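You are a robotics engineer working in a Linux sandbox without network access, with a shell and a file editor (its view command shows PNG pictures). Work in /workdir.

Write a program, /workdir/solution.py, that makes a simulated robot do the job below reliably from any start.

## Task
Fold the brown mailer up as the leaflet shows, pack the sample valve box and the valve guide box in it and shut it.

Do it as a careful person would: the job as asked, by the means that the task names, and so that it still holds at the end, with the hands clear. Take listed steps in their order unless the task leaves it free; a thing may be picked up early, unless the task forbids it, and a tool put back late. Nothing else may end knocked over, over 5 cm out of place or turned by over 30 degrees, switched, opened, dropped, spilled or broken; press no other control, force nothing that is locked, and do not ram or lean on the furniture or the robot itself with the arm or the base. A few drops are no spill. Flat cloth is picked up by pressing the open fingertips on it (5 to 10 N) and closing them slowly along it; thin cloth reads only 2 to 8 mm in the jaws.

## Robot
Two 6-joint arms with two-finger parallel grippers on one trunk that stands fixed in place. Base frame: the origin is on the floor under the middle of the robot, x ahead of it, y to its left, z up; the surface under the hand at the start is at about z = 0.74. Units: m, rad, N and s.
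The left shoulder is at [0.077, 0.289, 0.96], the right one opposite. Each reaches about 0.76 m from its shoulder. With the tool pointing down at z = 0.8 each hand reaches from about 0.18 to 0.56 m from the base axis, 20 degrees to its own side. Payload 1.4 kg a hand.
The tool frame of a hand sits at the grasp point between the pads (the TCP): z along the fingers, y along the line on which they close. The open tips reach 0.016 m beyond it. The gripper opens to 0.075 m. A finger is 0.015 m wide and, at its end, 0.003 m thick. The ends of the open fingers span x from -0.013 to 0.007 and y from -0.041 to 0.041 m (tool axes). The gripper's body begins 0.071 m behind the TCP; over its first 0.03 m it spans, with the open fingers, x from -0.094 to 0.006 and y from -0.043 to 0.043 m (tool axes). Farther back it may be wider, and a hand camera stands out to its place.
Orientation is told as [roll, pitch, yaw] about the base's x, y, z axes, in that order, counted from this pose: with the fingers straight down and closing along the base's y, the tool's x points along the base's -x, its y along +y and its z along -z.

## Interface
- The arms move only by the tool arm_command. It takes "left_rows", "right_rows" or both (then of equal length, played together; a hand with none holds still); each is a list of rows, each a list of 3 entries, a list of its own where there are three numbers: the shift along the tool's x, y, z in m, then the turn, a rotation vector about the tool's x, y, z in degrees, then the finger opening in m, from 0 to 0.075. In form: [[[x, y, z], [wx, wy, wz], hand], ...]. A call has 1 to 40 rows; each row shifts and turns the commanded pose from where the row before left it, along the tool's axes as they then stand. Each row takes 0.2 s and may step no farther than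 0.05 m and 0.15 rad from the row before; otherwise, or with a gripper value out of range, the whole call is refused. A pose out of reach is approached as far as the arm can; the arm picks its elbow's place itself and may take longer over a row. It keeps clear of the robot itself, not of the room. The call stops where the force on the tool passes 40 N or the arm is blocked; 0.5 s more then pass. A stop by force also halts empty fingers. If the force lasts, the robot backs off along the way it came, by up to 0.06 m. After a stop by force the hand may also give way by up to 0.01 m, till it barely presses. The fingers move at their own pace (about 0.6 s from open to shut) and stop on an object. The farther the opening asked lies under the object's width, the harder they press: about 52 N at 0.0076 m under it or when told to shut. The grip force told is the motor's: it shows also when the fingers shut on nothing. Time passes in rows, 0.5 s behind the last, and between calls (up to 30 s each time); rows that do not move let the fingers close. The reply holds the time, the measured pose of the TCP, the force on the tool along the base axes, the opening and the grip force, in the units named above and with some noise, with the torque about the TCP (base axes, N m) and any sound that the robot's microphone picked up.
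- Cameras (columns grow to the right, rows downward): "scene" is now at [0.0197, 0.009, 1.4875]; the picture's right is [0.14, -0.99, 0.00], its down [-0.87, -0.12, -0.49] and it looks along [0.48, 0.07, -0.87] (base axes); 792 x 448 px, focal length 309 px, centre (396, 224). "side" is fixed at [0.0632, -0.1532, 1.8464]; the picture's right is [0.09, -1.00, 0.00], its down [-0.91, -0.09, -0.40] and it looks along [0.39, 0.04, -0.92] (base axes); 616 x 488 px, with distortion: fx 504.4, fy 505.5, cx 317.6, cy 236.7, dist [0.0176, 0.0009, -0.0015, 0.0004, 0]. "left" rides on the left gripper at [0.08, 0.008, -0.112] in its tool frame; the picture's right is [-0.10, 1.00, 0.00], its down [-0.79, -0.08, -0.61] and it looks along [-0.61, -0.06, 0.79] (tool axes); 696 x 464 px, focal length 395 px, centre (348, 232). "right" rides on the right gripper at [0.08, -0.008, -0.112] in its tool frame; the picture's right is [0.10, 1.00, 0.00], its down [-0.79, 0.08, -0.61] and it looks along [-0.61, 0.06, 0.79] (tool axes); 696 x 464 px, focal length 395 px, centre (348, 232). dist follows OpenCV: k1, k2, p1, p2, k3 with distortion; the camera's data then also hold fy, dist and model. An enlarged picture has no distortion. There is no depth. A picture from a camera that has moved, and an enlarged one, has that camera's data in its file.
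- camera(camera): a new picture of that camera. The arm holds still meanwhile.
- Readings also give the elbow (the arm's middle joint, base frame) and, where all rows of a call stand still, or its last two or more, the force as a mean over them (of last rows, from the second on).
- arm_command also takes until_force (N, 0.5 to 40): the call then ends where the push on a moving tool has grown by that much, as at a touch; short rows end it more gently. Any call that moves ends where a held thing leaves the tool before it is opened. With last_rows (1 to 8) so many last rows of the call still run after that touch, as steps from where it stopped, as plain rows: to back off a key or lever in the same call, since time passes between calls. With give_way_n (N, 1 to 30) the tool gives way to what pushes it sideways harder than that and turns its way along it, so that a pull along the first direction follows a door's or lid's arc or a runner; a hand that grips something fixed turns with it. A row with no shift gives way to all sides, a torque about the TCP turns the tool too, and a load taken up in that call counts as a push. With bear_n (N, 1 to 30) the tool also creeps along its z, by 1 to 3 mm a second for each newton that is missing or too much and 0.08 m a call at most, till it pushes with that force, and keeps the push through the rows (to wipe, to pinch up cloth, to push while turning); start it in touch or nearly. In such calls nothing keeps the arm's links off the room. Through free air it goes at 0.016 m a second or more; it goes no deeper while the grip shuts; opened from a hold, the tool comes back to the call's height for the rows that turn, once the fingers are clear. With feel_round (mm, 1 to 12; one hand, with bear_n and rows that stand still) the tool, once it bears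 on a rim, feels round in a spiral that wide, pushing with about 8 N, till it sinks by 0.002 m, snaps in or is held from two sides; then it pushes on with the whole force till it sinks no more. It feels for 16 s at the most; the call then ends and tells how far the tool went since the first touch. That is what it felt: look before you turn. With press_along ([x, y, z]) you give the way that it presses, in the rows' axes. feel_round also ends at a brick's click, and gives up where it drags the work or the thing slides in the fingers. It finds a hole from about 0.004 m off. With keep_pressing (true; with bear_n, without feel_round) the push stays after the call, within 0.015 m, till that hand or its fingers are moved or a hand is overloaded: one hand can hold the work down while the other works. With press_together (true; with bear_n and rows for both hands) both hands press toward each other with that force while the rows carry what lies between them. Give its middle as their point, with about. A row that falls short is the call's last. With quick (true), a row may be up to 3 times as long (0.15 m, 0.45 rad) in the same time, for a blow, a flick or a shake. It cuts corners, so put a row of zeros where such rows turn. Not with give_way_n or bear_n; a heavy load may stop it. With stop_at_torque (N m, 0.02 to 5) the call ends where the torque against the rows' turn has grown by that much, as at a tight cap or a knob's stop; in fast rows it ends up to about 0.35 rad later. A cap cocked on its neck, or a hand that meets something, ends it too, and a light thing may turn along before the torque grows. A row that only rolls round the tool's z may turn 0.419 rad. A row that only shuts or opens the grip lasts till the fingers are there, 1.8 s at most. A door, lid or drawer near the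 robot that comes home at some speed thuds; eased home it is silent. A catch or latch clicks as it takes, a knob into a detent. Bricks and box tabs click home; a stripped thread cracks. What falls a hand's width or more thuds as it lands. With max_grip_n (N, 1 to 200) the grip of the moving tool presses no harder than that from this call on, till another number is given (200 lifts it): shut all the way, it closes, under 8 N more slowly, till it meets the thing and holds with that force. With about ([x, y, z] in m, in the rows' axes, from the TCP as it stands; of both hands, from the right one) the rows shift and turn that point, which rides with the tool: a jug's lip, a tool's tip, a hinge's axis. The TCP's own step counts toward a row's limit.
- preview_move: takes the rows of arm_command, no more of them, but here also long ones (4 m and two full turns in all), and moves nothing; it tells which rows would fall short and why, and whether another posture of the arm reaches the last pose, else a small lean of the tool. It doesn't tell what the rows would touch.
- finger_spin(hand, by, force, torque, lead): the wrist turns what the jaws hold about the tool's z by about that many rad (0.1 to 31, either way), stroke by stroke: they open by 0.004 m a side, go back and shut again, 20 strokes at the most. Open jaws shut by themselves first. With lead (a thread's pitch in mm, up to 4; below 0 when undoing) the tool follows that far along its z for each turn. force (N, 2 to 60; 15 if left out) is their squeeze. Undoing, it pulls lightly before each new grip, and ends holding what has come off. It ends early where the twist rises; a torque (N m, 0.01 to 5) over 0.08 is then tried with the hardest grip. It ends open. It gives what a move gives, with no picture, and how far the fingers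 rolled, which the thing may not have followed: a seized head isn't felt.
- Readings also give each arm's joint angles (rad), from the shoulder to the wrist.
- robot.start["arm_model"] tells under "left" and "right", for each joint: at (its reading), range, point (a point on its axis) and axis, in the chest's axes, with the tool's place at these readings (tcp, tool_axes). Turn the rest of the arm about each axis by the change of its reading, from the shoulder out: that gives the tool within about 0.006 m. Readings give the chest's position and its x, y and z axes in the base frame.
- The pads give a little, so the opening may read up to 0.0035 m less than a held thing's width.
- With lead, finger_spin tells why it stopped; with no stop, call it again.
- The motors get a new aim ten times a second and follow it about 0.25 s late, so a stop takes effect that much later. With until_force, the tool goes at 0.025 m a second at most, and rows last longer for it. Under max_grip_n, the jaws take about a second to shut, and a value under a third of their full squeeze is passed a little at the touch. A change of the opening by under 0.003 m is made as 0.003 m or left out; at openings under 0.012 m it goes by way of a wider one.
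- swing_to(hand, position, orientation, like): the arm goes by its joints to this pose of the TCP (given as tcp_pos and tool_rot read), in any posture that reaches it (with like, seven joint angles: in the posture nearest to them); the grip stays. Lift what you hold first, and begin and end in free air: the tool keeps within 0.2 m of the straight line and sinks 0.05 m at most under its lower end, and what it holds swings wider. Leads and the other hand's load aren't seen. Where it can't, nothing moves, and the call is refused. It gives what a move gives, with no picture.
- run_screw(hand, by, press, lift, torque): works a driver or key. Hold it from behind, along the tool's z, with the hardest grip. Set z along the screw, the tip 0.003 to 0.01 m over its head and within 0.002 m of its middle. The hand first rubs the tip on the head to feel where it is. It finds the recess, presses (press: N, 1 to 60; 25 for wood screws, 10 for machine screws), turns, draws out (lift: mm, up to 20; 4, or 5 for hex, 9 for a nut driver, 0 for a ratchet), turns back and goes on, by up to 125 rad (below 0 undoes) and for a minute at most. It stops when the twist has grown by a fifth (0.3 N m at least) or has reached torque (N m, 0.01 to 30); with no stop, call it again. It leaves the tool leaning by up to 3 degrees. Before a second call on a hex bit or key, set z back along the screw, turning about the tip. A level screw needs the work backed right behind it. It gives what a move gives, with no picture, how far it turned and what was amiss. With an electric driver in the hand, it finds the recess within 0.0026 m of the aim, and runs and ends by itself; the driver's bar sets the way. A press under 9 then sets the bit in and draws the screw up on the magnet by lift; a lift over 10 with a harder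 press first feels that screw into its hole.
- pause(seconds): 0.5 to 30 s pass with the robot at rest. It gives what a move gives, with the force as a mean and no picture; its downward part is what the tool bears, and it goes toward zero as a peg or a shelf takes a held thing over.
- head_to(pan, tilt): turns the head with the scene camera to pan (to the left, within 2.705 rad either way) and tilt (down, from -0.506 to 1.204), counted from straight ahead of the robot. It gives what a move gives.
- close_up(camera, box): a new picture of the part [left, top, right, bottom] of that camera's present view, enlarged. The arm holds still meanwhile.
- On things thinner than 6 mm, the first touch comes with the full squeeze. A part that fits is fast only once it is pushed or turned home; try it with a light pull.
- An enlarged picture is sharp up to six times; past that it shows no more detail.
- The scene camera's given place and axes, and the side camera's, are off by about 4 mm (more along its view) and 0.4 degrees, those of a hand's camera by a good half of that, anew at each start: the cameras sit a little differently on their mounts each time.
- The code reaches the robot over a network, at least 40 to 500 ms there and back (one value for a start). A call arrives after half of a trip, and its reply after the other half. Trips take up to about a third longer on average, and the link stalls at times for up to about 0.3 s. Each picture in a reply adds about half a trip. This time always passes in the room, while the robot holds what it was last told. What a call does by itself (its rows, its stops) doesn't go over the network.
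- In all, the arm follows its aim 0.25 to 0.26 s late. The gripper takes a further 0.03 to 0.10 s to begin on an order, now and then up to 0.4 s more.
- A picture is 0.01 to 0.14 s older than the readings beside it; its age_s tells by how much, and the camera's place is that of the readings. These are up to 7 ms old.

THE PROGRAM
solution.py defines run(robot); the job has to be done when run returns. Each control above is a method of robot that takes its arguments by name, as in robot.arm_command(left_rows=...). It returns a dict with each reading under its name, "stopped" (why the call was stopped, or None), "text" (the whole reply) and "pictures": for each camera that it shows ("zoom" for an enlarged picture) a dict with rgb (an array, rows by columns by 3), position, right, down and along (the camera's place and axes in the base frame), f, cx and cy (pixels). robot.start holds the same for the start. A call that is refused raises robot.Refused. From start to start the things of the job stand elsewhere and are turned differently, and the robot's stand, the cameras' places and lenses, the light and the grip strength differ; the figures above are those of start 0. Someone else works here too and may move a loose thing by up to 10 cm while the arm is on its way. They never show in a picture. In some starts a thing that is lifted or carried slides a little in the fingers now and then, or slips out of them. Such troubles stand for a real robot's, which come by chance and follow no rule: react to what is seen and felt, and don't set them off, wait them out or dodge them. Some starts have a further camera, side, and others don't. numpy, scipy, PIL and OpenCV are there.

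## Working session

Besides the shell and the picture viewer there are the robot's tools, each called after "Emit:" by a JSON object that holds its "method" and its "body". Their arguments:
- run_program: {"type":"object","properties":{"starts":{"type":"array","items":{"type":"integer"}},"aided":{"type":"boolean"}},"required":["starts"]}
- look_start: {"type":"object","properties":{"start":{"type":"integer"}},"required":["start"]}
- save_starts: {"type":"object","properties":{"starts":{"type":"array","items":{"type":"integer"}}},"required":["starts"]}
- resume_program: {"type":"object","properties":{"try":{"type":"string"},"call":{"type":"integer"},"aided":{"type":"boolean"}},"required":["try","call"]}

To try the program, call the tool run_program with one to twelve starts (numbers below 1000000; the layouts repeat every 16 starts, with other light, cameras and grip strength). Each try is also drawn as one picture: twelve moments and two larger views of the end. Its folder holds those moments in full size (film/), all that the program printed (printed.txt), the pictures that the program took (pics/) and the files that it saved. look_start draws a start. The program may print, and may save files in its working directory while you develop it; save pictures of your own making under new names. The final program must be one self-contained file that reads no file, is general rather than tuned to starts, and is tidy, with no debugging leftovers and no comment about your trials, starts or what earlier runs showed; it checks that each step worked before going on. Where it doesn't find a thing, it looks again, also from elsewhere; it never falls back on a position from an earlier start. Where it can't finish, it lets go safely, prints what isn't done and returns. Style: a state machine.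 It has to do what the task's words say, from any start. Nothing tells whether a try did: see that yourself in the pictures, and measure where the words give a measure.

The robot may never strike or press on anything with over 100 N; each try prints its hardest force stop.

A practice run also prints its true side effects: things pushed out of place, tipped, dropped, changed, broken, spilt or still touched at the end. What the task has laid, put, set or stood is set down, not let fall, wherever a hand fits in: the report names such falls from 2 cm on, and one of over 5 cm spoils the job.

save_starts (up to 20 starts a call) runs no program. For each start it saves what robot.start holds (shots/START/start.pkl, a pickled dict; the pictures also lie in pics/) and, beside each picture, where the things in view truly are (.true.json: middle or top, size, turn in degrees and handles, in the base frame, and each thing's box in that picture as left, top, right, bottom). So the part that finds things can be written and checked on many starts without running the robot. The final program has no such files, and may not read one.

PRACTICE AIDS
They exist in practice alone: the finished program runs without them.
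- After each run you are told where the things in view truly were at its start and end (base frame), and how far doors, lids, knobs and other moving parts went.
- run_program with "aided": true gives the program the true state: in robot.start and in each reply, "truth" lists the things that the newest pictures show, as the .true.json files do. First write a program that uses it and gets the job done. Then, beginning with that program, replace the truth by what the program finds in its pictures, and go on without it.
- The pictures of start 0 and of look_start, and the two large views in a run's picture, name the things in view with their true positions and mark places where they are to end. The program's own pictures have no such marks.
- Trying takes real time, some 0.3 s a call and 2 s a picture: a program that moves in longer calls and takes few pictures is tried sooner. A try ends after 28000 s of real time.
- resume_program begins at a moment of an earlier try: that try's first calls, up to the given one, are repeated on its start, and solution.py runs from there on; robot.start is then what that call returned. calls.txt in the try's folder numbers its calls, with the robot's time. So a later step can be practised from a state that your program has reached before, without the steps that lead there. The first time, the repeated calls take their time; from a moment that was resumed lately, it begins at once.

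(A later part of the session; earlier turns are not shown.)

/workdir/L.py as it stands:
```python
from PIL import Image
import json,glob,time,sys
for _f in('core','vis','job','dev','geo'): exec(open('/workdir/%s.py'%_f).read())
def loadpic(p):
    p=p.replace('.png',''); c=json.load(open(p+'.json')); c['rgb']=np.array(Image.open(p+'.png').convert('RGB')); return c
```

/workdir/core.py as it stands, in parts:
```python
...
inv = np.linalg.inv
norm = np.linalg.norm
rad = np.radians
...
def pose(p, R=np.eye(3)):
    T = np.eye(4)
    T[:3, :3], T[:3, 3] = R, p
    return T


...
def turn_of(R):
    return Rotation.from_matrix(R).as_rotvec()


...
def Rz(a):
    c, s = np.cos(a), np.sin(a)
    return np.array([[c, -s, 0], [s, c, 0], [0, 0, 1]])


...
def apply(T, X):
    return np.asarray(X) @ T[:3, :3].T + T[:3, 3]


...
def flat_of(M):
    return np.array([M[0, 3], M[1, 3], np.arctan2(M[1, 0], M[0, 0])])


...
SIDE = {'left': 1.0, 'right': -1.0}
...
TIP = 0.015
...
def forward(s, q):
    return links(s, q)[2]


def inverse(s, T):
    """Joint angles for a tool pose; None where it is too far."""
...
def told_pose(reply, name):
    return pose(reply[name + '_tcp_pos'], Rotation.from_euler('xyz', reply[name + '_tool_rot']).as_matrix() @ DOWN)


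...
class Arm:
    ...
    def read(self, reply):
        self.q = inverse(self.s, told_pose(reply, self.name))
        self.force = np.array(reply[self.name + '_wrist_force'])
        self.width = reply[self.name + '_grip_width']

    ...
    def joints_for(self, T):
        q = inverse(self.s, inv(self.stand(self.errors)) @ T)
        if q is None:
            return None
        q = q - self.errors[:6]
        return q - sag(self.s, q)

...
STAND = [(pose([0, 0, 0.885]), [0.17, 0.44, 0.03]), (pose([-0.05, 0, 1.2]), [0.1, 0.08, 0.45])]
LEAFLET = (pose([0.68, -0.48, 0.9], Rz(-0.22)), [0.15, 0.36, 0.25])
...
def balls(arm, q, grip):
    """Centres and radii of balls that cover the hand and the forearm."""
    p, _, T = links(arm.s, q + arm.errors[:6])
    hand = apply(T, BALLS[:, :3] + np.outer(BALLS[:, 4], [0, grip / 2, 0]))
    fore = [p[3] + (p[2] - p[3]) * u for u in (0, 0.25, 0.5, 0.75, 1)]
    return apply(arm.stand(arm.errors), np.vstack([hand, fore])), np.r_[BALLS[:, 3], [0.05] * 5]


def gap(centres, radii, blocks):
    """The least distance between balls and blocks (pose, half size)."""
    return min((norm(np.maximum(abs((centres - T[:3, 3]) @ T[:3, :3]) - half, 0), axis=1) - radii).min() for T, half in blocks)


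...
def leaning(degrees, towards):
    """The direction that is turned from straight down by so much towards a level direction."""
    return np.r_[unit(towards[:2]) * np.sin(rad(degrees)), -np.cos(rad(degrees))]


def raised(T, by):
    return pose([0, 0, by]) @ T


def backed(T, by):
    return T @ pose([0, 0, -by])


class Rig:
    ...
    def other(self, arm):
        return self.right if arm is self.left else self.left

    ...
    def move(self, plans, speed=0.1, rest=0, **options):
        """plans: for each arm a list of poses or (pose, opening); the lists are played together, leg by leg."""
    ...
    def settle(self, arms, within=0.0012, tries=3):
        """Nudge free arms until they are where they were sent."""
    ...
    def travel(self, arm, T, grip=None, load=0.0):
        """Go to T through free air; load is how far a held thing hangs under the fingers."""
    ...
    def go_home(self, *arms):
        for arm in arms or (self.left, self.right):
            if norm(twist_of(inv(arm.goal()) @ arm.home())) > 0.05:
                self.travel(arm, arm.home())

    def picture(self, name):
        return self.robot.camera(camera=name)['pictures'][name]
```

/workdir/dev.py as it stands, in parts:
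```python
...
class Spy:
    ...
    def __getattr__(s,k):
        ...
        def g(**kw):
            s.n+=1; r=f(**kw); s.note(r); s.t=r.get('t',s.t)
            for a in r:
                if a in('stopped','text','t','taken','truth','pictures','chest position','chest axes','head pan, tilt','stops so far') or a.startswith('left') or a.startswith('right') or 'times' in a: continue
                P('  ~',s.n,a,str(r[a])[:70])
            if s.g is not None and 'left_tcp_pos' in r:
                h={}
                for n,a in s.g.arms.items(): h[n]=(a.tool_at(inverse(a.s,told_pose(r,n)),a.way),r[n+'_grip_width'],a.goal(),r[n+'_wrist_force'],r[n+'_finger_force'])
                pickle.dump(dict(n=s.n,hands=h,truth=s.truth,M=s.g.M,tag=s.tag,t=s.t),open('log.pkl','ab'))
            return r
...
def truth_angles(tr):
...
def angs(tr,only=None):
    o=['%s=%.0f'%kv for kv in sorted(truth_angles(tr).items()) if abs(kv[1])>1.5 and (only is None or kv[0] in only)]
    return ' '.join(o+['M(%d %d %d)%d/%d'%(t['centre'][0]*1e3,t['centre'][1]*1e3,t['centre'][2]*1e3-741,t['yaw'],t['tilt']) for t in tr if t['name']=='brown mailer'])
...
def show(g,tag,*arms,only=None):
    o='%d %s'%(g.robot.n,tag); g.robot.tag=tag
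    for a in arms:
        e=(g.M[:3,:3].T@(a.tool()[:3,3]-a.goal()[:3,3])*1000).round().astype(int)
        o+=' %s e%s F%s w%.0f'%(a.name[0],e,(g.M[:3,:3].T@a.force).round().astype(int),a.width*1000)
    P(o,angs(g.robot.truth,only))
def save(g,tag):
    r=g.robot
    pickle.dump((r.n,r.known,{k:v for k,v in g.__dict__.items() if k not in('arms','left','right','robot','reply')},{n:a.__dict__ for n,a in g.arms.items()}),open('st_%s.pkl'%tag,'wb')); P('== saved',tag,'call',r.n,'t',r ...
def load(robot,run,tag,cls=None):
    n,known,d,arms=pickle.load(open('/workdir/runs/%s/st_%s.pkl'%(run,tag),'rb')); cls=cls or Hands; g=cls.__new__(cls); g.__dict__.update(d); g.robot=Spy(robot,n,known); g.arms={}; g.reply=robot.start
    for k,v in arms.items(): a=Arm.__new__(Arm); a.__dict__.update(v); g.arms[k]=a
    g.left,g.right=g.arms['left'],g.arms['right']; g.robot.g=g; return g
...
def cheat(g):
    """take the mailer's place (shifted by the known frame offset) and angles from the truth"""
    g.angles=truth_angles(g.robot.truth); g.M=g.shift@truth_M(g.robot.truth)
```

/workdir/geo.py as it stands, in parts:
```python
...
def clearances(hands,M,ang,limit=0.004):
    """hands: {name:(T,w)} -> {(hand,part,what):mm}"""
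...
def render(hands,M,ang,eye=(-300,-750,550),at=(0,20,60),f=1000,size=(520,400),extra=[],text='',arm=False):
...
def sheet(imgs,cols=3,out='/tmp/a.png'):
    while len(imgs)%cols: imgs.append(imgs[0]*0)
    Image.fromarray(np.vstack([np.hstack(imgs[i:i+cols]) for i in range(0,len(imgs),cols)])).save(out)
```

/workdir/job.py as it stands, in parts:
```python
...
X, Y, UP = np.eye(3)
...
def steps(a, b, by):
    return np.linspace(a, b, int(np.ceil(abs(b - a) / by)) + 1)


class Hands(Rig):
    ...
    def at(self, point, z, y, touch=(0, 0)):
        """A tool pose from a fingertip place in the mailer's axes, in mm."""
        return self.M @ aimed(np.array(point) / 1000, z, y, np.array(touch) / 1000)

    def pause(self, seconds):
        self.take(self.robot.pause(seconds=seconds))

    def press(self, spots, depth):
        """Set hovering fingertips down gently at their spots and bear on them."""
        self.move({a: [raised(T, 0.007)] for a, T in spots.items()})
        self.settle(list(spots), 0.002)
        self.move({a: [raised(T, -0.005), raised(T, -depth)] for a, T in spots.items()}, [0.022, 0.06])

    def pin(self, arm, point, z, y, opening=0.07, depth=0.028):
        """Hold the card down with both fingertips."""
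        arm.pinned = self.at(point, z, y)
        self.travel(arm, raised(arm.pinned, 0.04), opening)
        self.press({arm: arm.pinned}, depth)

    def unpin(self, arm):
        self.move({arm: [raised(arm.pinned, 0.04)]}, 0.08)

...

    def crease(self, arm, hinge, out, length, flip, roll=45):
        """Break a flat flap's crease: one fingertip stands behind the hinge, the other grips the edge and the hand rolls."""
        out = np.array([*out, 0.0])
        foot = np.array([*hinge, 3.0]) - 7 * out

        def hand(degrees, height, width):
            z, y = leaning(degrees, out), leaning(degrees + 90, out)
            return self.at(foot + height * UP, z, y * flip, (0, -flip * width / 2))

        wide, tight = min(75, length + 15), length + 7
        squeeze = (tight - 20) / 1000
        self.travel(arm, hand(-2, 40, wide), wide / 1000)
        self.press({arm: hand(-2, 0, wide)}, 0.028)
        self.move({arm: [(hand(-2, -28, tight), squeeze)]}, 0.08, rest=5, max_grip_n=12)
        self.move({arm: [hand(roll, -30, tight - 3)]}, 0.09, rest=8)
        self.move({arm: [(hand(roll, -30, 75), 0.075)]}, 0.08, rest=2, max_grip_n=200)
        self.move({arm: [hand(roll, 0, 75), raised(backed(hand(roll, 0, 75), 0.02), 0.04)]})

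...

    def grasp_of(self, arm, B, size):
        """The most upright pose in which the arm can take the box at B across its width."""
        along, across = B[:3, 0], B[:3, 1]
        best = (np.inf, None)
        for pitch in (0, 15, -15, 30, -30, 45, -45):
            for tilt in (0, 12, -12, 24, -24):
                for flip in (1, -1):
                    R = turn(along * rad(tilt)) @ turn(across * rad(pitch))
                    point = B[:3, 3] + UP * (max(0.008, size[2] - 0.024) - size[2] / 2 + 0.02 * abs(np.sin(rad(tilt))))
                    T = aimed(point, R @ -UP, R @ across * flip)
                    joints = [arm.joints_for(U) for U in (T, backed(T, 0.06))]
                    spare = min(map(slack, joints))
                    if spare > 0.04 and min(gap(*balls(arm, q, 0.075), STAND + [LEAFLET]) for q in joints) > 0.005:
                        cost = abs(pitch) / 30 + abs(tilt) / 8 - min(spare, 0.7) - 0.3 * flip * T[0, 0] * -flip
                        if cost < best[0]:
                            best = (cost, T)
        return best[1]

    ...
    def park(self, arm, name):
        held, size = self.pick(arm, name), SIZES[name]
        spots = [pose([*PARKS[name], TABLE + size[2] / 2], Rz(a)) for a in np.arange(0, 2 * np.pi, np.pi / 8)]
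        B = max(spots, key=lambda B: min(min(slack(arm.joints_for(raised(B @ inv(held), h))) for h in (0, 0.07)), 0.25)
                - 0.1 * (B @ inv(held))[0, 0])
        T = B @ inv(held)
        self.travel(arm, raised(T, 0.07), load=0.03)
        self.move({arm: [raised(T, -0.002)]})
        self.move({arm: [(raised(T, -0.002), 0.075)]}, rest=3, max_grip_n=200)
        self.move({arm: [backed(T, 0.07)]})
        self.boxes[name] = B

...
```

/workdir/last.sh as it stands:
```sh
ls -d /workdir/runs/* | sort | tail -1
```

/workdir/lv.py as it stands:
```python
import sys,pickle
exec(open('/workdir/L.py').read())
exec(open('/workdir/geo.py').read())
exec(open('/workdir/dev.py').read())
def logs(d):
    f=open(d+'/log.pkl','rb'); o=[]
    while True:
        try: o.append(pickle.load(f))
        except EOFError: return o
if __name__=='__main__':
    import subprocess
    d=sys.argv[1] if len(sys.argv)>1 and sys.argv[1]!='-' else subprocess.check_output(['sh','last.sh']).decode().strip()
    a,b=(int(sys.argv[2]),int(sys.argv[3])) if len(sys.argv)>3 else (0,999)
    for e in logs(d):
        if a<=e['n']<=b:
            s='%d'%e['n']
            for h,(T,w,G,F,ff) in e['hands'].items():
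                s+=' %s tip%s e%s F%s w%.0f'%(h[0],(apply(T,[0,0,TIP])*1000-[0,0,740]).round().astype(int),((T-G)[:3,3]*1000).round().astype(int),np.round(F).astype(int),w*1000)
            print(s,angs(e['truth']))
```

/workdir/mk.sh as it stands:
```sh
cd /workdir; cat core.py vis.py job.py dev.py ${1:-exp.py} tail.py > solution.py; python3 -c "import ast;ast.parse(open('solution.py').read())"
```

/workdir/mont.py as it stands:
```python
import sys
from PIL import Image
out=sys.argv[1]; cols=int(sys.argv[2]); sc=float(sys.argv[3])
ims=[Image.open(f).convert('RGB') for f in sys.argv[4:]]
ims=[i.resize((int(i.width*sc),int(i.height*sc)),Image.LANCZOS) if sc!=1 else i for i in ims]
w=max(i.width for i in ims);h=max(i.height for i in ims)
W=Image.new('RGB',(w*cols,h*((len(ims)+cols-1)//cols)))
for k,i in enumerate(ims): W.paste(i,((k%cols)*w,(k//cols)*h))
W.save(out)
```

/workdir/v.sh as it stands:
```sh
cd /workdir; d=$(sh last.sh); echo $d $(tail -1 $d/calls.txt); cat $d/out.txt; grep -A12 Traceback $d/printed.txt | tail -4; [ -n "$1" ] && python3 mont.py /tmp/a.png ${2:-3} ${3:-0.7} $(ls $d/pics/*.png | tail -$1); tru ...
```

Emit:
{"method": "run_program", "body": {"starts": [13], "aided": true}}

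```text
start 13: the program ran to its end; ended at 126 s after 50 calls; force stops 1, the hardest at 40 N; side effects: sample guides is still touched; picture: runs/024_start13/film.png
truly, at the start (base frame, m): brown mailer middle [0.356, -0.043, 0.741], turned -91.0 degrees; sample valve box middle [0.353, 0.221, 0.757], turned -167.0 degrees; brown mailer inside top [0.36, -0.043, 0.743], turned -91.0 degrees; valve guide box middle [0.416, -0.375, 0.75], turned 103.0 degrees; brown mailer left front ear middle [0.27, 0.073, 0.741], turned to -0.0 degrees (shut 90.0, open 0.0); brown mailer left outer wall middle [0.357, 0.082, 0.741], turned to -0.0 degrees (shut 90.0, open 0.0); brown mailer left wall top middle [0.357, 0.117, 0.741], turned to 0.0 degrees (shut 90.0, open 0.0); brown mailer left inner wall middle [0.358, 0.151, 0.741], turned to 0.0 degrees (shut 90.0, open 0.0); brown mailer right front ear middle [0.268, -0.157, 0.741], turned to -0.0 degrees (shut 90.0, open 0.0); brown mailer right outer wall middle [0.354, -0.168, 0.741], turned to -0.0 degrees (shut 90.0, open 0.0); brown mailer right wall top middle [0.354, -0.203, 0.741], turned to 0.0 degrees (shut 90.0, open 0.0); brown mailer front wall middle [0.268, -0.042, 0.741], turned to 0.0 degrees (shut 90.0, open 0.0); brown mailer right inner wall middle [0.354, -0.237, 0.741], turned to 0.0 degrees (shut 90.0, open 0.0); brown mailer left back ear middle [0.444, 0.071, 0.741], turned to 0.0 degrees (shut 90.0, open 0.0); brown mailer right back ear middle [0.441, -0.159, 0.741], turned to 0.0 degrees (shut 90.0, open 0.0); brown mailer back wall middle [0.444, -0.044, 0.741], turned to -0.0 degrees (shut 90.0, open 0.0)
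truly, at the end (base frame, m): brown mailer middle [0.356, -0.043, 0.741], turned -91.0 degrees; sample valve box middle [0.529, 0.433, 0.757], turned 157.0 degrees; brown mailer inside top [0.36, -0.043, 0.743], turned -91.0 degrees; valve guide box middle [0.387, -0.475, 0.75], turned 179.0 degrees; brown mailer right inner wall middle [0.354, -0.237, 0.741], turned to 0.0 degrees (shut 90.0, open 0.0); brown mailer right wall top middle [0.354, -0.203, 0.741], turned to 0.0 degrees (shut 90.0, open 0.0); brown mailer right outer wall middle [0.354, -0.168, 0.741], turned to -0.0 degrees (shut 90.0, open 0.0); leaflet middle [0.698, -0.425, 0.873], turned -94.0 degrees; brown mailer right back ear middle [0.441, -0.159, 0.741], turned to 0.0 degrees (shut 90.0, open 0.0); brown mailer right front ear middle [0.268, -0.157, 0.741], turned to -0.0 degrees (shut 90.0, open 0.0); brown mailer right lid wing middle [0.53, -0.15, 0.741], turned to 0.0 degrees (shut 90.0, open 0.0); brown mailer left inner wall middle [0.358, 0.151, 0.741], turned to 0.0 degrees (shut 90.0, open 0.0); brown mailer back wall middle [0.444, -0.044, 0.741], turned to -0.0 degrees (shut 90.0, open 0.0); brown mailer front wall middle [0.268, -0.042, 0.741], turned to 0.0 degrees (shut 90.0, open 0.0)
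truly, parts that move: brown mailer left front ear turns from 90 (shut) to 0 (open) degrees: -0 at the start, -0 to -0 on the way, -0 at the end; brown mailer left outer wall turns from 90 (shut) to 0 (open) degrees: -0 at the start, -0 to -0 on the way, -0 at the end; brown mailer left wall top turns from 90 (shut) to 0 (open) degrees: 0 at the start, 0 to 0 on the way, 0 at the end; brown mailer left inner wall turns from 90 (shut) to 0 (open) degrees: 0 at the start, 0 to 0 on the way, 0 at the end; brown mailer right front ear turns from 90 (shut) to 0 (open) degrees: -0 at the start, -0 to -0 on the way, -0 at the end; brown mailer right outer wall turns from 90 (shut) to 0 (open) degrees: -0 at the start, -0 to -0 on the way, -0 at the end; brown mailer right wall top turns from 90 (shut) to 0 (open) degrees: 0 at the start, 0 to 0 on the way, 0 at the end; brown mailer front wall turns from 90 (shut) to 0 (open) degrees: 0 at the start, 0 to 0 on the way, 0 at the end
```

```bash
cd /workdir && sh v.sh
```

```text
/workdir/runs/024_start13 50 126.0 s arm_command
M [ 0.356 -0.039 -1.579] [ 0.356 -0.043 -1.588]
cal (4, np.float64(6.365112341800653)) [-0.004  0.004  0.002  0.057 -0.017 -0.024  0.015  0.005 -0.001  0.007 -0.014  0.   ]
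cal (4, np.float64(4.819591364504936)) [ 0.007  0.001  0.01  -0.025  0.013 -0.051  0.     0.008  0.    -0.002 -0.016  0.   ]
  ~ 50 stopped in row 4 (right hand) the force on the tool passed its limit at 40 N (the readings are from 
EXC Stuck a move was cut short: stopped in row 4 (right hand): the force on the tool passed its limit at 40 N (the readings are from after the stop); the commanded pose is now the measured one [('run', 835), ('park', 703), ('move', 317), ('follow', 295)]
```

```bash
cd /workdir && python3 - <<'E'
s=open('job.py').read()
s=s.replace('''        self.move({arm: [raised(T, -0.002)]})
''','''        self.move({arm: [raised(T, 0.01), raised(T, -0.002)]}, [0.08, 0.02])
''')
open('job.py','w').write(s)
E
sh mk.sh
```

```text
(no output)
```

Emit:
{"method": "run_program", "body": {"starts": [13], "aided": true}}

```text
start 13: the program ran to its end; ended at 353 s after 144 calls; force stops 0; side effects: none; picture: runs/025_start13/film.png
truly, at the start (base frame, m): brown mailer middle [0.356, -0.043, 0.741], turned -91.0 degrees; sample valve box middle [0.353, 0.221, 0.757], turned -167.0 degrees; brown mailer inside top [0.36, -0.043, 0.743], turned -91.0 degrees; valve guide box middle [0.416, -0.375, 0.75], turned 103.0 degrees; brown mailer left front ear middle [0.27, 0.073, 0.741], turned to -0.0 degrees (shut 90.0, open 0.0); brown mailer left outer wall middle [0.357, 0.082, 0.741], turned to -0.0 degrees (shut 90.0, open 0.0); brown mailer left wall top middle [0.357, 0.117, 0.741], turned to 0.0 degrees (shut 90.0, open 0.0); brown mailer left inner wall middle [0.358, 0.151, 0.741], turned to 0.0 degrees (shut 90.0, open 0.0); brown mailer right front ear middle [0.268, -0.157, 0.741], turned to -0.0 degrees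 (shut 90.0, open 0.0); brown mailer right outer wall middle [0.354, -0.168, 0.741], turned to -0.0 degrees (shut 90.0, open 0.0); brown mailer right wall top middle [0.354, -0.203, 0.741], turned to 0.0 degrees (shut 90.0, open 0.0); brown mailer front wall middle [0.268, -0.042, 0.741], turned to 0.0 degrees (shut 90.0, open 0.0); brown mailer right inner wall middle [0.354, -0.237, 0.741], turned to 0.0 degrees (shut 90.0, open 0.0); brown mailer left back ear middle [0.444, 0.071, 0.741], turned to 0.0 degrees (shut 90.0, open 0.0); brown mailer right back ear middle [0.441, -0.159, 0.741], turned to 0.0 degrees (shut 90.0, open 0.0); brown mailer back wall middle [0.444, -0.044, 0.741], turned to -0.0 degrees (shut 90.0, open 0.0)
truly, at the end (base frame, m): brown mailer middle [0.371, -0.036, 0.742], turned -6.0 degrees; sample valve box middle [0.529, 0.435, 0.757], turned 158.0 degrees; brown mailer inside top [0.372, -0.032, 0.743], turned -6.0 degrees; valve guide box middle [0.386, -0.476, 0.75], turned 179.0 degrees; brown mailer tuck flap middle [0.399, 0.219, 0.741], turned to -0.0 degrees (shut 90.0, open 0.0); brown mailer left lid wing middle [0.286, 0.149, 0.742], turned to 0.0 degrees (shut 90.0, open 0.0)
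truly, parts that move: brown mailer left front ear turns from 90 (shut) to 0 (open) degrees: -0 at the start, -0 to -0 on the way, 0 at the end; brown mailer left outer wall turns from 90 (shut) to 0 (open) degrees: -0 at the start, -0 to -0 on the way, 0 at the end; brown mailer left wall top turns from 90 (shut) to 0 (open) degrees: 0 at the start, 0 to 0 on the way, 0 at the end; brown mailer left inner wall turns from 90 (shut) to 0 (open) degrees: 0 at the start, 0 to 0 on the way, 0 at the end; brown mailer right front ear turns from 90 (shut) to 0 (open) degrees: -0 at the start, -0.1 to -0 on the way, 0 at the end; brown mailer right outer wall turns from 90 (shut) to 0 (open) degrees: -0 at the start, -0 to -0 on the way, 0 at the end; brown mailer right wall top turns from 90 (shut) to 0 (open) degrees: 0 at the start, 0 to 0.1 on the way, 0.1 at the end; brown mailer front wall turns from 90 (shut) to 0 (open) degrees: 0 at the start, 0 to 0.1 on the way, 0 at the end
```

```bash
cd /workdir && sh v.sh
```

```text
/workdir/runs/025_start13 144 352.4 s camera
M [ 0.356 -0.039 -1.579] [ 0.356 -0.043 -1.588]
cal (4, np.float64(6.42623411458807)) [-0.005  0.004  0.003  0.057 -0.017 -0.024  0.015  0.005 -0.001  0.006 -0.014  0.   ]
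cal (4, np.float64(4.740772484072019)) [ 0.007 -0.     0.012 -0.027  0.014 -0.051  0.001  0.008  0.    -0.001 -0.015  0.   ]
52 parked M(356 -43 0)-91/0
== saved P call 52 t 129.4
bel [ 0.36 -0.04  0.  ]
61 drag M(397 -31 1)-35/0
seen [ 0.397 -0.027 -0.612]
66 drag M(397 -31 1)-35/0
bel [ 0.36 -0.04  0.  ]
75 drag M(379 -30 1)-12/0
seen [ 0.379 -0.026 -0.207]
80 drag M(379 -30 1)-12/0
bel [ 0.36 -0.04  0.  ]
88 drag M(371 -36 1)-6/0
seen [ 0.371 -0.032 -0.108]
93 drag M(371 -36 1)-6/0
cal (8, np.float64(11.840367688056764)) [-0.     0.005  0.005  0.056 -0.017 -0.02   0.016  0.006 -0.001  0.005 -0.016  0.   ]
cal (8, np.float64(11.368923238909339)) [ 0.006 -0.     0.01  -0.024  0.015 -0.053 -0.     0.007 -0.    -0.    -0.016  0.   ]
== saved A call 144 t 352.2
```

```bash
cd /workdir && python3 - <<'E'
s=open('job.py').read()
a=s.index('    def crease('); b=s.index('    def grasp_of(')
s=s[:a]+'''    def ease(self, arm, poses, grip=0.0):
        """How easily the arm takes these poses: under zero, it cannot."""
        joints = [arm.joints_for(T) for T in poses]
        spare = min(map(slack, joints))
        if spare < 0.02:
            return -1.0
        return min(spare - 0.02, 5 * min(gap(*balls(arm, q, grip), STAND + [LEAFLET]) for q in joints))

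    def crease(self, arm, hinge, out, length, roll=45):
        """Break a flat flap's crease: one fingertip stands behind the hinge, the other grips the edge and the hand rolls."""
        out = np.array([*out, 0.0])
        foot = np.array([*hinge, 3.0]) - 7 * out
        wide, tight = min(75, length + 15), length + 7

        def hand(degrees, height, width, flip):
            z, y = leaning(degrees, out), leaning(degrees + 90, out)
            return self.at(foot + height * UP, z, y * flip, (0, -flip * width / 2))

        flip = max((1, -1), key=lambda f: self.ease(arm, [hand(a, h, wide, f) for a in (-2, roll) for h in (40, -30)], 0.075))
        self.travel(arm, hand(-2, 40, wide, flip), wide / 1000)
        self.press({arm: hand(-2, 0, wide, flip)}, 0.028)
        self.move({arm: [(hand(-2, -28, tight, flip), (tight - 20) / 1000)]}, 0.08, rest=5, max_grip_n=12)
        self.move({arm: [hand(roll, -30, tight - 3, flip)]}, 0.09, rest=8)
        end = hand(roll, 0, 75, flip)
        self.move({arm: [(raised(end, -0.03), 0.075)]}, 0.08, rest=2, max_grip_n=200)
        self.move({arm: [end, raised(backed(end, 0.02), 0.04)]})

    def fold_over(self, arm, hinge, out, arc, hold=12, lean=52):
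        """Push a flap round its level hinge with the shut fingers; arc lists (degrees, mm from the hinge)."""
        out = np.array([*out, 0.0])

        def hand(degrees, radius, flip):
            point = np.array([*hinge, 1.5]) + radius * (np.cos(rad(degrees)) * out + np.sin(rad(degrees)) * UP)
            return self.at(point, leaning(lean, -out), -out * flip)

        arc = [(a, np.interp(a, *zip(*arc))) for a in np.unique(np.r_[steps(arc[0][0], arc[-1][0], 10), [a for a, r in arc]])]
        way = max(([hand(a, r, flip) for a, r in arc] for flip in (1, -1)), key=lambda w: self.ease(arm, w))
        before = pose(self.M[:3, :3] @ out * 0.04) @ way[0]
        self.travel(arm, raised(before, 0.04), 0.0)
        self.move({arm: [before]}, 0.06)
        self.settle([arm], 0.002)
        return way

'''+s[b:]
s=s.replace('''        arm.pinned = self.at(point, z, y)
''','''        arm.pinned = max((self.at(point, z, np.multiply(y, flip)) for flip in (1, -1)),
                         key=lambda T: self.ease(arm, [raised(T, h) for h in (0.04, -depth)], opening))
''')
open('job.py','w').write(s)
s=open('lv.py').read()
s=s[:s.index("    a,b=(int")]+'''    if len(sys.argv)>2 and sys.argv[2][0]=='r':
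        eye=eval(sys.argv[2][1:] or '(-650,-450,450)'); E={e['n']:e for e in logs(d)}; ims=[]
        for n in map(int,sys.argv[3:]):
            e=E[max(k for k in E if k<=n)]; h={k:v[:2] for k,v in e['hands'].items()}; an=truth_angles(e['truth'])
            ims.append(render(h,e['M'],an,eye=eye,size=(420,320),f=900,text='%d %s'%(e['n'],e['tag']))); print(e['n'],clearances(h,e['M'],an))
        sheet(ims,3); sys.exit()
    a,b=(int(sys.argv[2]),int(sys.argv[3])) if len(sys.argv)>3 else (0,999)
    for e in logs(d):
        if a<=e['n']<=b:
            s='%d'%e['n']; Mi=inv(e['M'])
            for h,(T,w,G,F,ff) in e['hands'].items():
                if abs(T[1,3])<0.47 or T[2,3]<0.95: s+=' %s%s e%s F%s w%.0f'%(h[0],(apply(Mi@T,[0,0,TIP])*1000).round().astype(int),(Mi[:3,:3]@(T-G)[:3,3]*1000).round().astype(int),np.round(Mi[:3,:3]@F).astype(int),w*1000)
            print(s,angs(e['truth']))
'''
open('lv.py','w').write(s)
E
cat > exp.py <<'E'
def run(robot):
    g=load(robot,'025_start13','A'); L,R=g.left,g.right
    def look(tag):
        g.picture('scene'); cheat(g); show(g,tag)
    g.crease(R,(35,-56.5),(0,-1),63); g.go_home(R); look('Fcrease')
    g.crease(L,(20,229.1),(0,1),56); g.go_home(L); look('Tcrease'); save(g,'C')
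    g.pin(R,(188,0,3),leaning(40,Y),X,0.03,0.03); show(g,'pin',R)
    way=g.fold_over(L,(45,56.5),(0,1),[(0.8,205),(80,205),(100,55),(175,50)])
    for k in range(0,len(way),4):
        g.move({L:way[k:k+4]},0.1); show(g,'B%d'%k,L,R)
    g.pause(12); show(g,'held',L,R)
    g.move({L:[backed(way[-1],0.13)]}); show(g,'back',L,R); g.go_home(L); g.unpin(R); g.go_home(R); look('Bdone'); save(g,'B')
    g.pin(L,(188,0,3),leaning(40,-Y),X,0.03,0.03); show(g,'pin',L)
    way=g.fold_over(R,(45,-56.5),(0,-1),[(3,48),(175,46)])
    for k in range(0,len(way),5):
        g.move({R:way[k:k+5]},0.1); show(g,'F%d'%k,L,R)
    g.pause(12); show(g,'held',L,R)
    g.move({R:[backed(way[-1],0.13)]}); show(g,'back',L,R); g.go_home(R); g.unpin(L); g.go_home(L); look('Fdone'); save(g,'F')
E
sh mk.sh; python3 fake.py 13
```

```text
Traceback (most recent call last):
  File "/workdir/fake.py", line 44, in <module>
    G['_run'](f); print('dry run ok')
    ~~~~~~~~~^^^
  File "<string>", line 842, in run
  File "<string>", line 647, in crease
  File "<string>", line 394, in travel
x.Stuck: the right arm finds no clear way
```

```bash
cd /workdir && cat > t10.py <<'E'
exec(open('L.py').read())
class R0: start={}
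g=load(R0(),'025_start13','A'); print(flat_of(g.M))
for hinge_y,o,ln in((-56.5,-1,63),(229.1,1,56)):
  for a in g.arms.values():
    for hx in(-45,-35,0,35):
      out=np.array([0,o,0.]); foot=np.array([hx,hinge_y,3.])-7*out
      def hand(d,h,w,flip): return g.at(foot+h*UP,leaning(d,out),leaning(d+90,out)*flip,(0,-flip*w/2))
      print(hinge_y,a.name,hx,[[round(g.ease(a,[hand(d,h,72,f) for h in(40,-30)],0.075),2) for d in(-2,30,38,45)] for f in(1,-1)])
E
python3 t10.py | sed 's/np.float64//g'
```

```text
Traceback (most recent call last):
  File "/workdir/t10.py", line 3, in <module>
    g=load(R0(),'025_start13','A'); print(flat_of(g.M))
  File "<string>", line 53, in load
  File "<string>", line 5, in __init__
AttributeError: 'R0' object has no attribute 'Refused'
```

```bash
cd /workdir && echo "
class R0: start={}; Refused=Exception
def ck(run,tag): return load(R0(),run,tag)" >> L.py && sed -i '/^class R0/d' t10.py && python3 t10.py | sed 's/np.float64//g'
```

```text
[ 0.371 -0.032 -0.108]
-56.5 left -45 [[-1.0, -1.0, -1.0, -1.0], [(0.15), (0.2), (0.21), (0.22)]]
-56.5 left -35 [[-1.0, -1.0, -1.0, -1.0], [(0.2), (0.25), (0.26), (0.27)]]
-56.5 left 0 [[-1.0, -1.0, -1.0, -1.0], [-1.0, (0.42), (0.43), (0.44)]]
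-56.5 left 35 [[-1.0, -1.0, -1.0, -1.0], [-1.0, (0.5), (0.5), (0.51)]]
-56.5 right -45 [[-1.0, (0.01), (0.08), -1.0], [(0.16), (0.19), (0.03), -1.0]]
-56.5 right -35 [[-1.0, -1.0, (0.06), -1.0], [(0.21), (0.2), (0.01), -1.0]]
-56.5 right 0 [[-1.0, -1.0, -1.0, -1.0], [(0.38), (0.13), -1.0, -1.0]]
-56.5 right 35 [[-1.0, -1.0, -1.0, -1.0], [(0.47), (0.04), -1.0, -1.0]]
229.1 left -45 [[(0.35), (0.3), (0.29), (0.28)], [-1.0, -1.0, -1.0, -1.0]]
229.1 left -35 [[(0.4), (0.35), (0.34), (0.33)], [-1.0, -1.0, -1.0, -1.0]]
229.1 left 0 [[(0.57), (0.53), (0.44), (0.32)], [-1.0, -1.0, -1.0, -1.0]]
229.1 left 35 [[(0.75), (0.48), (0.36), (0.24)], [-1.0, -1.0, -1.0, -1.0]]
229.1 right -45 [[-1.0, (0.3), (0.29), (0.29)], [-1.0, (0.18), (0.19), (0.21)]]
229.1 right -35 [[-1.0, (0.35), (0.34), (0.34)], [-1.0, (0.16), (0.18), (0.2)]]
229.1 right 0 [[-1.0, (0.34), (0.5), (0.51)], [-1.0, (0.1), (0.12), (0.14)]]
229.1 right 35 [[-1.0, -1.0, (0.4), (0.5)], [-1.0, (0.05), (0.07), (0.09)]]
```

```bash
cd /workdir && python3 - <<'E'
s=open('job.py').read()
a=s.index('    def crease('); b=s.index('    def fold_over(')
s=s[:a]+'''    def crease(self, hinges, out, length, roll=45):
        """Break a flat flap's crease: one fingertip stands behind the hinge, the other grips the edge and the hand rolls."""
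        out = np.array([*out, 0.0])
        wide, tight = min(75, length + 15), length + 7

        def poses(hinge, flip):
            def hand(degrees, height, width):
                z, y = leaning(degrees, out), leaning(degrees + 90, out)
                return self.at([*hinge, 3 + height] - 7 * out, z, y * flip, (0, -flip * width / 2))
            return hand(-2, 40, wide), hand(-2, 0, wide), hand(-2, -28, tight), hand(roll, -30, tight - 3), hand(roll, 0, 75)

        arm, (above, down, shut, rolled, end) = max(((a, poses(h, f)) for a in self.arms.values() for h in hinges for f in (1, -1)),
                                                    key=lambda option: self.ease(*option, 0.075))
        self.go_home(self.other(arm))
        self.travel(arm, above, wide / 1000)
        self.press({arm: down}, 0.028)
        self.move({arm: [(shut, (tight - 20) / 1000)]}, 0.08, rest=5, max_grip_n=12)
        self.move({arm: [rolled]}, 0.09, rest=8)
        self.move({arm: [(raised(end, -0.03), 0.075)]}, 0.08, rest=2, max_grip_n=200)
        self.move({arm: [end, raised(backed(end, 0.02), 0.04)]})

'''+s[b:]
open('job.py','w').write(s)
s=open('exp.py').read()
s=s.replace("g.crease(R,(35,-56.5),(0,-1),63); g.go_home(R)","g.crease([(35,-56.5),(-35,-56.5)],(0,-1),63); g.go_home()").replace("g.crease(L,(20,229.1),(0,1),56); g.go_home(L)","g.crease([(0,229.1),(30,229.1),(-30,229.1)],(0,1),56); g.go_home()")
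open('exp.py','w').write(s)
E
sh mk.sh; python3 fake.py 13
```

```text
dry run ok
```

Emit:
{"method": "resume_program", "body": {"try": "025_start13", "call": 144, "aided": true}}

```text
start 13: the program ran to its end; ended at 403 s after 20 calls; force stops 0; side effects: none; picture: runs/026_start13/film.png
truly, at the start (base frame, m): brown mailer middle [0.356, -0.043, 0.741], turned -91.0 degrees; sample valve box middle [0.353, 0.221, 0.757], turned -167.0 degrees; brown mailer inside top [0.36, -0.043, 0.743], turned -91.0 degrees; valve guide box middle [0.416, -0.375, 0.75], turned 103.0 degrees; brown mailer left front ear middle [0.27, 0.073, 0.741], turned to -0.0 degrees (shut 90.0, open 0.0); brown mailer left outer wall middle [0.357, 0.082, 0.741], turned to -0.0 degrees (shut 90.0, open 0.0); brown mailer left wall top middle [0.357, 0.117, 0.741], turned to 0.0 degrees (shut 90.0, open 0.0); brown mailer left inner wall middle [0.358, 0.151, 0.741], turned to 0.0 degrees (shut 90.0, open 0.0); brown mailer right front ear middle [0.268, -0.157, 0.741], turned to -0.0 degrees (shut 90.0, open 0.0); brown mailer right outer wall middle [0.354, -0.168, 0.741], turned to -0.0 degrees (shut 90.0, open 0.0); brown mailer right wall top middle [0.354, -0.203, 0.741], turned to 0.0 degrees (shut 90.0, open 0.0); brown mailer front wall middle [0.268, -0.042, 0.741], turned to 0.0 degrees (shut 90.0, open 0.0); brown mailer right inner wall middle [0.354, -0.237, 0.741], turned to 0.0 degrees (shut 90.0, open 0.0); brown mailer left back ear middle [0.444, 0.071, 0.741], turned to 0.0 degrees (shut 90.0, open 0.0); brown mailer right back ear middle [0.441, -0.159, 0.741], turned to 0.0 degrees (shut 90.0, open 0.0); brown mailer back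 wall middle [0.444, -0.044, 0.741], turned to -0.0 degrees (shut 90.0, open 0.0)
truly, at the end (base frame, m): brown mailer middle [0.373, -0.03, 0.742], turned -6.0 degrees; sample valve box middle [0.529, 0.435, 0.757], turned 158.0 degrees; brown mailer inside top [0.374, -0.026, 0.743], turned -6.0 degrees; valve guide box middle [0.386, -0.476, 0.75], turned 179.0 degrees; brown mailer tuck flap middle [0.4, 0.225, 0.744], turned to 5.1 degrees (shut 90.0, open 0.0); brown mailer left lid wing middle [0.287, 0.154, 0.742], turned to 0.0 degrees (shut 90.0, open 0.0); brown mailer lid middle [0.392, 0.143, 0.742], turned to -0.0 degrees (shut 90.0, open 0.0)
truly, parts that move: brown mailer left front ear turns from 90 (shut) to 0 (open) degrees: -0 at the start, -0 to 0.1 on the way, 0.1 at the end; brown mailer left outer wall turns from 90 (shut) to 0 (open) degrees: -0 at the start, -0 to -0 on the way, 0 at the end; brown mailer left wall top turns from 90 (shut) to 0 (open) degrees: 0 at the start, 0 to 0 on the way, -0 at the end; brown mailer left inner wall turns from 90 (shut) to 0 (open) degrees: 0 at the start, 0 to 0 on the way, -0 at the end; brown mailer right front ear turns from 90 (shut) to 0 (open) degrees: -0 at the start, -0.1 to -0 on the way, 0 at the end; brown mailer right outer wall turns from 90 (shut) to 0 (open) degrees: -0 at the start, -0 to -0 on the way, 0 at the end; brown mailer right wall top turns from 90 (shut) to 0 (open) degrees: 0 at the start, 0 to 0.1 on the way, 0.1 at the end; brown mailer front wall turns from 90 (shut) to 0 (open) degrees: 0 at the start, 0 to 2 on the way, 0 at the end
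```

```bash
cd /workdir && sh v.sh
```

```text
/workdir/runs/026_start13 164 402.8 s camera
154 Fcrease M(373 -33 1)-6/0
164 Tcrease T=5 M(373 -30 1)-6/0
== saved C call 164 t 402.6
EXC Stuck the right arm finds no clear way [('run', 846), ('pin', 577), ('travel', 394)]
```

```bash
cd /workdir && python3 lv.py - 145 164; grep -n "crease" -A22 runs/020_start13/solution.py 2>/dev/null | head -60; ls runs/020_start13 runs/026_start13
```

```text
145 l[-39 -89  42] e[-4 -2  1] F[ 2 -2 -1] w75 M(371 -36 1)-6/0
146 l[-39 -89   9] e[-4 -2  0] F[ 2 -2  0] w75 M(371 -36 1)-6/0
147 l[-35 -88   8] e[ 0 -1 -1] F[-2  3  0] w75 M(371 -36 1)-6/0
148 l[-34 -89   1] e[ 1 -2 28] F[ 1 -3 12] w75 M(371 -36 0)-6/0
149 l[-34 -92   3] e[ 1 -7 29] F[-1 -1  6] w53 F=2 M(372 -34 0)-6/0
150 l[-35 -82  23] e[ 0 -8 26] F[0 1 6] w50 M(372 -34 1)-6/0
151 l[-35 -90  33] e[  1 -13  32] F[-1  4  7] w75 M(373 -35 1)-6/0
152 l[-40 -63  84] e[-5 -1  0] F[-1  0 -1] w75 M(373 -33 1)-6/0
153 M(373 -33 1)-6/0
155 l[  0 255  43] e[ 0 -2  1] F[-1  0  0] w71 M(373 -33 1)-6/0
156 l[  0 255   9] e[ 0 -2  0] F[-1  1  1] w71 M(373 -33 1)-6/0
157 l[  0 257   9] e[0 0 0] F[0 0 0] w71 M(373 -33 1)-6/0
158 l[ -1 258   0] e[-1  0 26] F[-2  1 17] w71 M(373 -33 1)-6/0
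159 l[  0 256   0] e[ 0  3 26] F[-1  2 16] w62 M(373 -31 1)-6/0
160 l[  1 245  20] e[ 1  1 25] F[-2 -1  8] w43 T=5 M(373 -31 1)-6/0
161 l[  3 254  31] e[ 2  4 31] F[ 1 -3  8] w74 T=5 M(374 -31 1)-6/0
162 l[ -2 234  83] e[-2 -1  0] F[ 0  1 -1] w75 T=5 M(373 -30 1)-6/0
163 T=5 M(373 -30 1)-6/0
runs/020_start13:
calls.txt
film
film.png
out.txt
pics
printed.txt
solution.py
st_in.pkl

runs/026_start13:
calls.txt
film
film.png
log.pkl
out.txt
pics
printed.txt
solution.py
st_C.pkl
```

```bash
cd /workdir && python3 - <<'E'
s=open('dev.py').read()
s=s.replace("tag=s.tag,t=s.t)","tag=s.tag,t=s.t,raw={n:(inverse(a.s,a.told),inverse(a.s,told_pose(r,n)),r[n+'_wrist_force'],r[n+'_torque']) for n,a in s.g.arms.items()})")
open('dev.py','w').write(s)
E
cat > exp.py <<'E'
def run(robot):
    g=load(robot,'026_start13','C'); L,R=g.left,g.right
    for a,p,z,y in((L,(0,170,3),-UP,Y),(L,(0,0,3),leaning(35,-Y),X),(R,(0,0,3),leaning(30,X+Y),X-Y),(R,(125,0,3),leaning(45,X),Y)):
        g.go_home(g.other(a)); g.pin(a,p,z,y,0.0,0.015); g.pause(1); T=a.pinned
        for d in((0,0,-.03),(0,0,-.04),(.02,0,-.035),(0,.02,-.035),(-.02,0,-.035),(0,-.02,-.035),(0,0,-.03)):
            g.move({a:[pose(d)@T]},0.06,rest=3)
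        g.move({a:[raised(T,-.03)@pose([0,0,0],Rz(0.15))]},0.06,rest=3)
        g.unpin(a)
E
sh mk.sh; python3 fake.py 13
```

```text
Traceback (most recent call last):
  File "/workdir/fake.py", line 44, in <module>
    G['_run'](f); print('dry run ok')
    ~~~~~~~~~^^^
  File "<string>", line 843, in run
  File "<string>", line 577, in pin
  File "<string>", line 395, in travel
  File "<string>", line 295, in follow
  File "<string>", line 287, in send
  File "<string>", line 798, in g
KeyError: 'left_torque'
```

Emit:
{"method": "resume_program", "body": {"try": "026_start13", "call": 164, "aided": true}}

```text
start 13: the program ran to its end; ended at 514 s after 58 calls; force stops 0; side effects: none; picture: runs/027_start13/film.png
truly, at the start (base frame, m): brown mailer middle [0.356, -0.043, 0.741], turned -91.0 degrees; sample valve box middle [0.353, 0.221, 0.757], turned -167.0 degrees; brown mailer inside top [0.36, -0.043, 0.743], turned -91.0 degrees; valve guide box middle [0.416, -0.375, 0.75], turned 103.0 degrees; brown mailer left front ear middle [0.27, 0.073, 0.741], turned to -0.0 degrees (shut 90.0, open 0.0); brown mailer left outer wall middle [0.357, 0.082, 0.741], turned to -0.0 degrees (shut 90.0, open 0.0); brown mailer left wall top middle [0.357, 0.117, 0.741], turned to 0.0 degrees (shut 90.0, open 0.0); brown mailer left inner wall middle [0.358, 0.151, 0.741], turned to 0.0 degrees (shut 90.0, open 0.0); brown mailer right front ear middle [0.268, -0.157, 0.741], turned to -0.0 degrees (shut 90.0, open 0.0); brown mailer right outer wall middle [0.354, -0.168, 0.741], turned to -0.0 degrees (shut 90.0, open 0.0); brown mailer right wall top middle [0.354, -0.203, 0.741], turned to 0.0 degrees (shut 90.0, open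 0.0); brown mailer front wall middle [0.268, -0.042, 0.741], turned to 0.0 degrees (shut 90.0, open 0.0); brown mailer right inner wall middle [0.354, -0.237, 0.741], turned to 0.0 degrees (shut 90.0, open 0.0); brown mailer left back ear middle [0.444, 0.071, 0.741], turned to 0.0 degrees (shut 90.0, open 0.0); brown mailer right back ear middle [0.441, -0.159, 0.741], turned to 0.0 degrees (shut 90.0, open 0.0); brown mailer back wall middle [0.444, -0.044, 0.741], turned to -0.0 degrees (shut 90.0, open 0.0)
truly, at the end (base frame, m): brown mailer middle [0.413, -0.032, 0.742], turned -6.0 degrees; sample valve box middle [0.529, 0.435, 0.757], turned 158.0 degrees; brown mailer inside top [0.413, -0.028, 0.743], turned -6.0 degrees; valve guide box middle [0.386, -0.476, 0.75], turned 179.0 degrees; brown mailer right outer wall middle [0.537, -0.044, 0.742], turned to 0.0 degrees (shut 90.0, open 0.0); brown mailer right wall top middle [0.572, -0.048, 0.742], turned to 0.0 degrees (shut 90.0, open 0.0); brown mailer right front ear middle [0.519, -0.13, 0.742], turned to 0.0 degrees (shut 90.0, open 0.0); brown mailer right back ear middle [0.536, 0.043, 0.742], turned to 0.1 degrees (shut 90.0, open 0.0); brown mailer front wall middle [0.405, -0.12, 0.742], turned to 0.0 degrees (shut 90.0, open 0.0); brown mailer back wall middle [0.421, 0.056, 0.742], turned to 0.0 degrees (shut 90.0, open 0.0); brown mailer right inner wall middle [0.606, -0.051, 0.742], turned to -0.0 degrees (shut 90.0, open 0.0); brown mailer right lid wing middle [0.535, 0.132, 0.742], turned to 0.1 degrees (shut 90.0, open 0.0); brown mailer lid middle [0.43, 0.141, 0.742], turned to -0.0 degrees (shut 90.0, open 0.0); brown mailer left outer wall middle [0.289, -0.02, 0.741], turned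 to -0.0 degrees (shut 90.0, open 0.0); brown mailer left front ear middle [0.29, -0.107, 0.742], turned to 0.1 degrees (shut 90.0, open 0.0); brown mailer left back ear middle [0.307, 0.065, 0.742], turned to 0.0 degrees (shut 90.0, open 0.0)
truly, parts that move: brown mailer left front ear turns from 90 (shut) to 0 (open) degrees: -0 at the start, -0 to 0.1 on the way, 0.1 at the end; brown mailer left outer wall turns from 90 (shut) to 0 (open) degrees: -0 at the start, -0 to -0 on the way, -0 at the end; brown mailer left wall top turns from 90 (shut) to 0 (open) degrees: 0 at the start, 0 to 0 on the way, -0 at the end; brown mailer left inner wall turns from 90 (shut) to 0 (open) degrees: 0 at the start, 0 to 0 on the way, -0 at the end; brown mailer right front ear turns from 90 (shut) to 0 (open) degrees: -0 at the start, -0 to -0 on the way, 0 at the end; brown mailer right outer wall turns from 90 (shut) to 0 (open) degrees: -0 at the start, -0 to -0 on the way, 0 at the end; brown mailer right wall top turns from 90 (shut) to 0 (open) degrees: 0 at the start, 0 to 0.1 on the way, 0 at the end; brown mailer front wall turns from 90 (shut) to 0 (open) degrees: 0 at the start, 0 to 2 on the way, 0 at the end
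```

```bash
cd /workdir && sh v.sh; cat > t10.py <<'E'
from lv import *
import subprocess
d=subprocess.check_output(['sh','last.sh']).decode().strip()
D=[];Tq=[]
for e in logs(d):
    for n,(qc,q,F,t) in e['raw'].items():
        if norm(F)<4: continue
        s=SIDE[n]; T=forward(s,q); J=np.zeros((6,6))
        for j in range(6):
            U=forward(s,q+1e-5*np.eye(6)[j]); J[:,j]=np.r_[U[:3,3]-T[:3,3],turn_of(U[:3,:3]@T[:3,:3].T)]/1e-5
        D.append(q-qc); Tq.append(J.T@np.r_[F,t])
D=np.array(D);Tq=np.array(Tq); print(len(D))
for j in range(6):
    k,b=np.polyfit(D[:,j],Tq[:,j],1); print(j,round(k,1),round(b,2),'res',np.std(Tq[:,j]-k*D[:,j]-b).round(3),'range',np.ptp(Tq[:,j]).round(2))
E
python3 t10.py; python3 lv.py - 168 180
```

```text
/workdir/runs/027_start13 222 514.0 s arm_command
39
0 60.4 -0.12 res 0.297 range 3.37
1 47.2 -1.47 res 0.728 range 5.57
2 57.4 -0.69 res 0.382 range 3.2
3 9.8 -0.09 res 0.315 range 2.98
4 11.1 -0.03 res 0.176 range 1.51
5 7.2 0.01 res 0.081 range 0.53
168 l[ -1 170  10] e[-1  0  0] F[-1  0  0] w0 T=5 M(373 -30 1)-6/0
169 l[  2 168   3] e[ 2 -2 15] F[ 1  0 12] w0 T=5 M(373 -30 1)-6/0
170 l[  2 168   3] e[ 2 -2 15] F[ 0  0 11] w0 T=5 M(373 -30 1)-6/0
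171 l[  2 168   1] e[ 2 -2 28] F[-1  2 17] w0 T=5 M(373 -30 1)-6/0
172 l[  2 168   0] e[ 2 -2 37] F[-2  2 23] w0 T=5 M(373 -30 1)-6/0
173 l[  3 170   1] e[-16  -3  33] F[-4 -1 16] w0 T=5 M(373 -30 1)-6/0
174 l[  2 171   1] e[  5 -18  33] F[ 0 -3 16] w0 T=5 M(373 -30 1)-6/0
175 l[  1 167   1] e[20 -1 33] F[ 2  3 17] w0 T=5 M(373 -30 1)-6/0
176 l[  2 166   1] e[ 0 15 33] F[-2  5 18] w0 T=5 M(373 -30 1)-6/0
177 l[  2 169   1] e[ 2 -1 28] F[ 0  0 14] w0 T=5 M(373 -30 1)-6/0
178 l[  2 168   2] e[ 2 -2 29] F[-2  2 13] w0 T=5 M(373 -30 1)-6/0
179 l[ -1 171  41] e[-1  1 -2] F[ 0  1 -1] w0 T=5 M(373 -30 1)-6/0
180 l[-2  1 41] e[-2  1 -2] F[ 3 -1 -1] w0 T=5 M(373 -30 1)-6/0cat: /workdir/runs/027_start13/out.txt: No such file or directory
```

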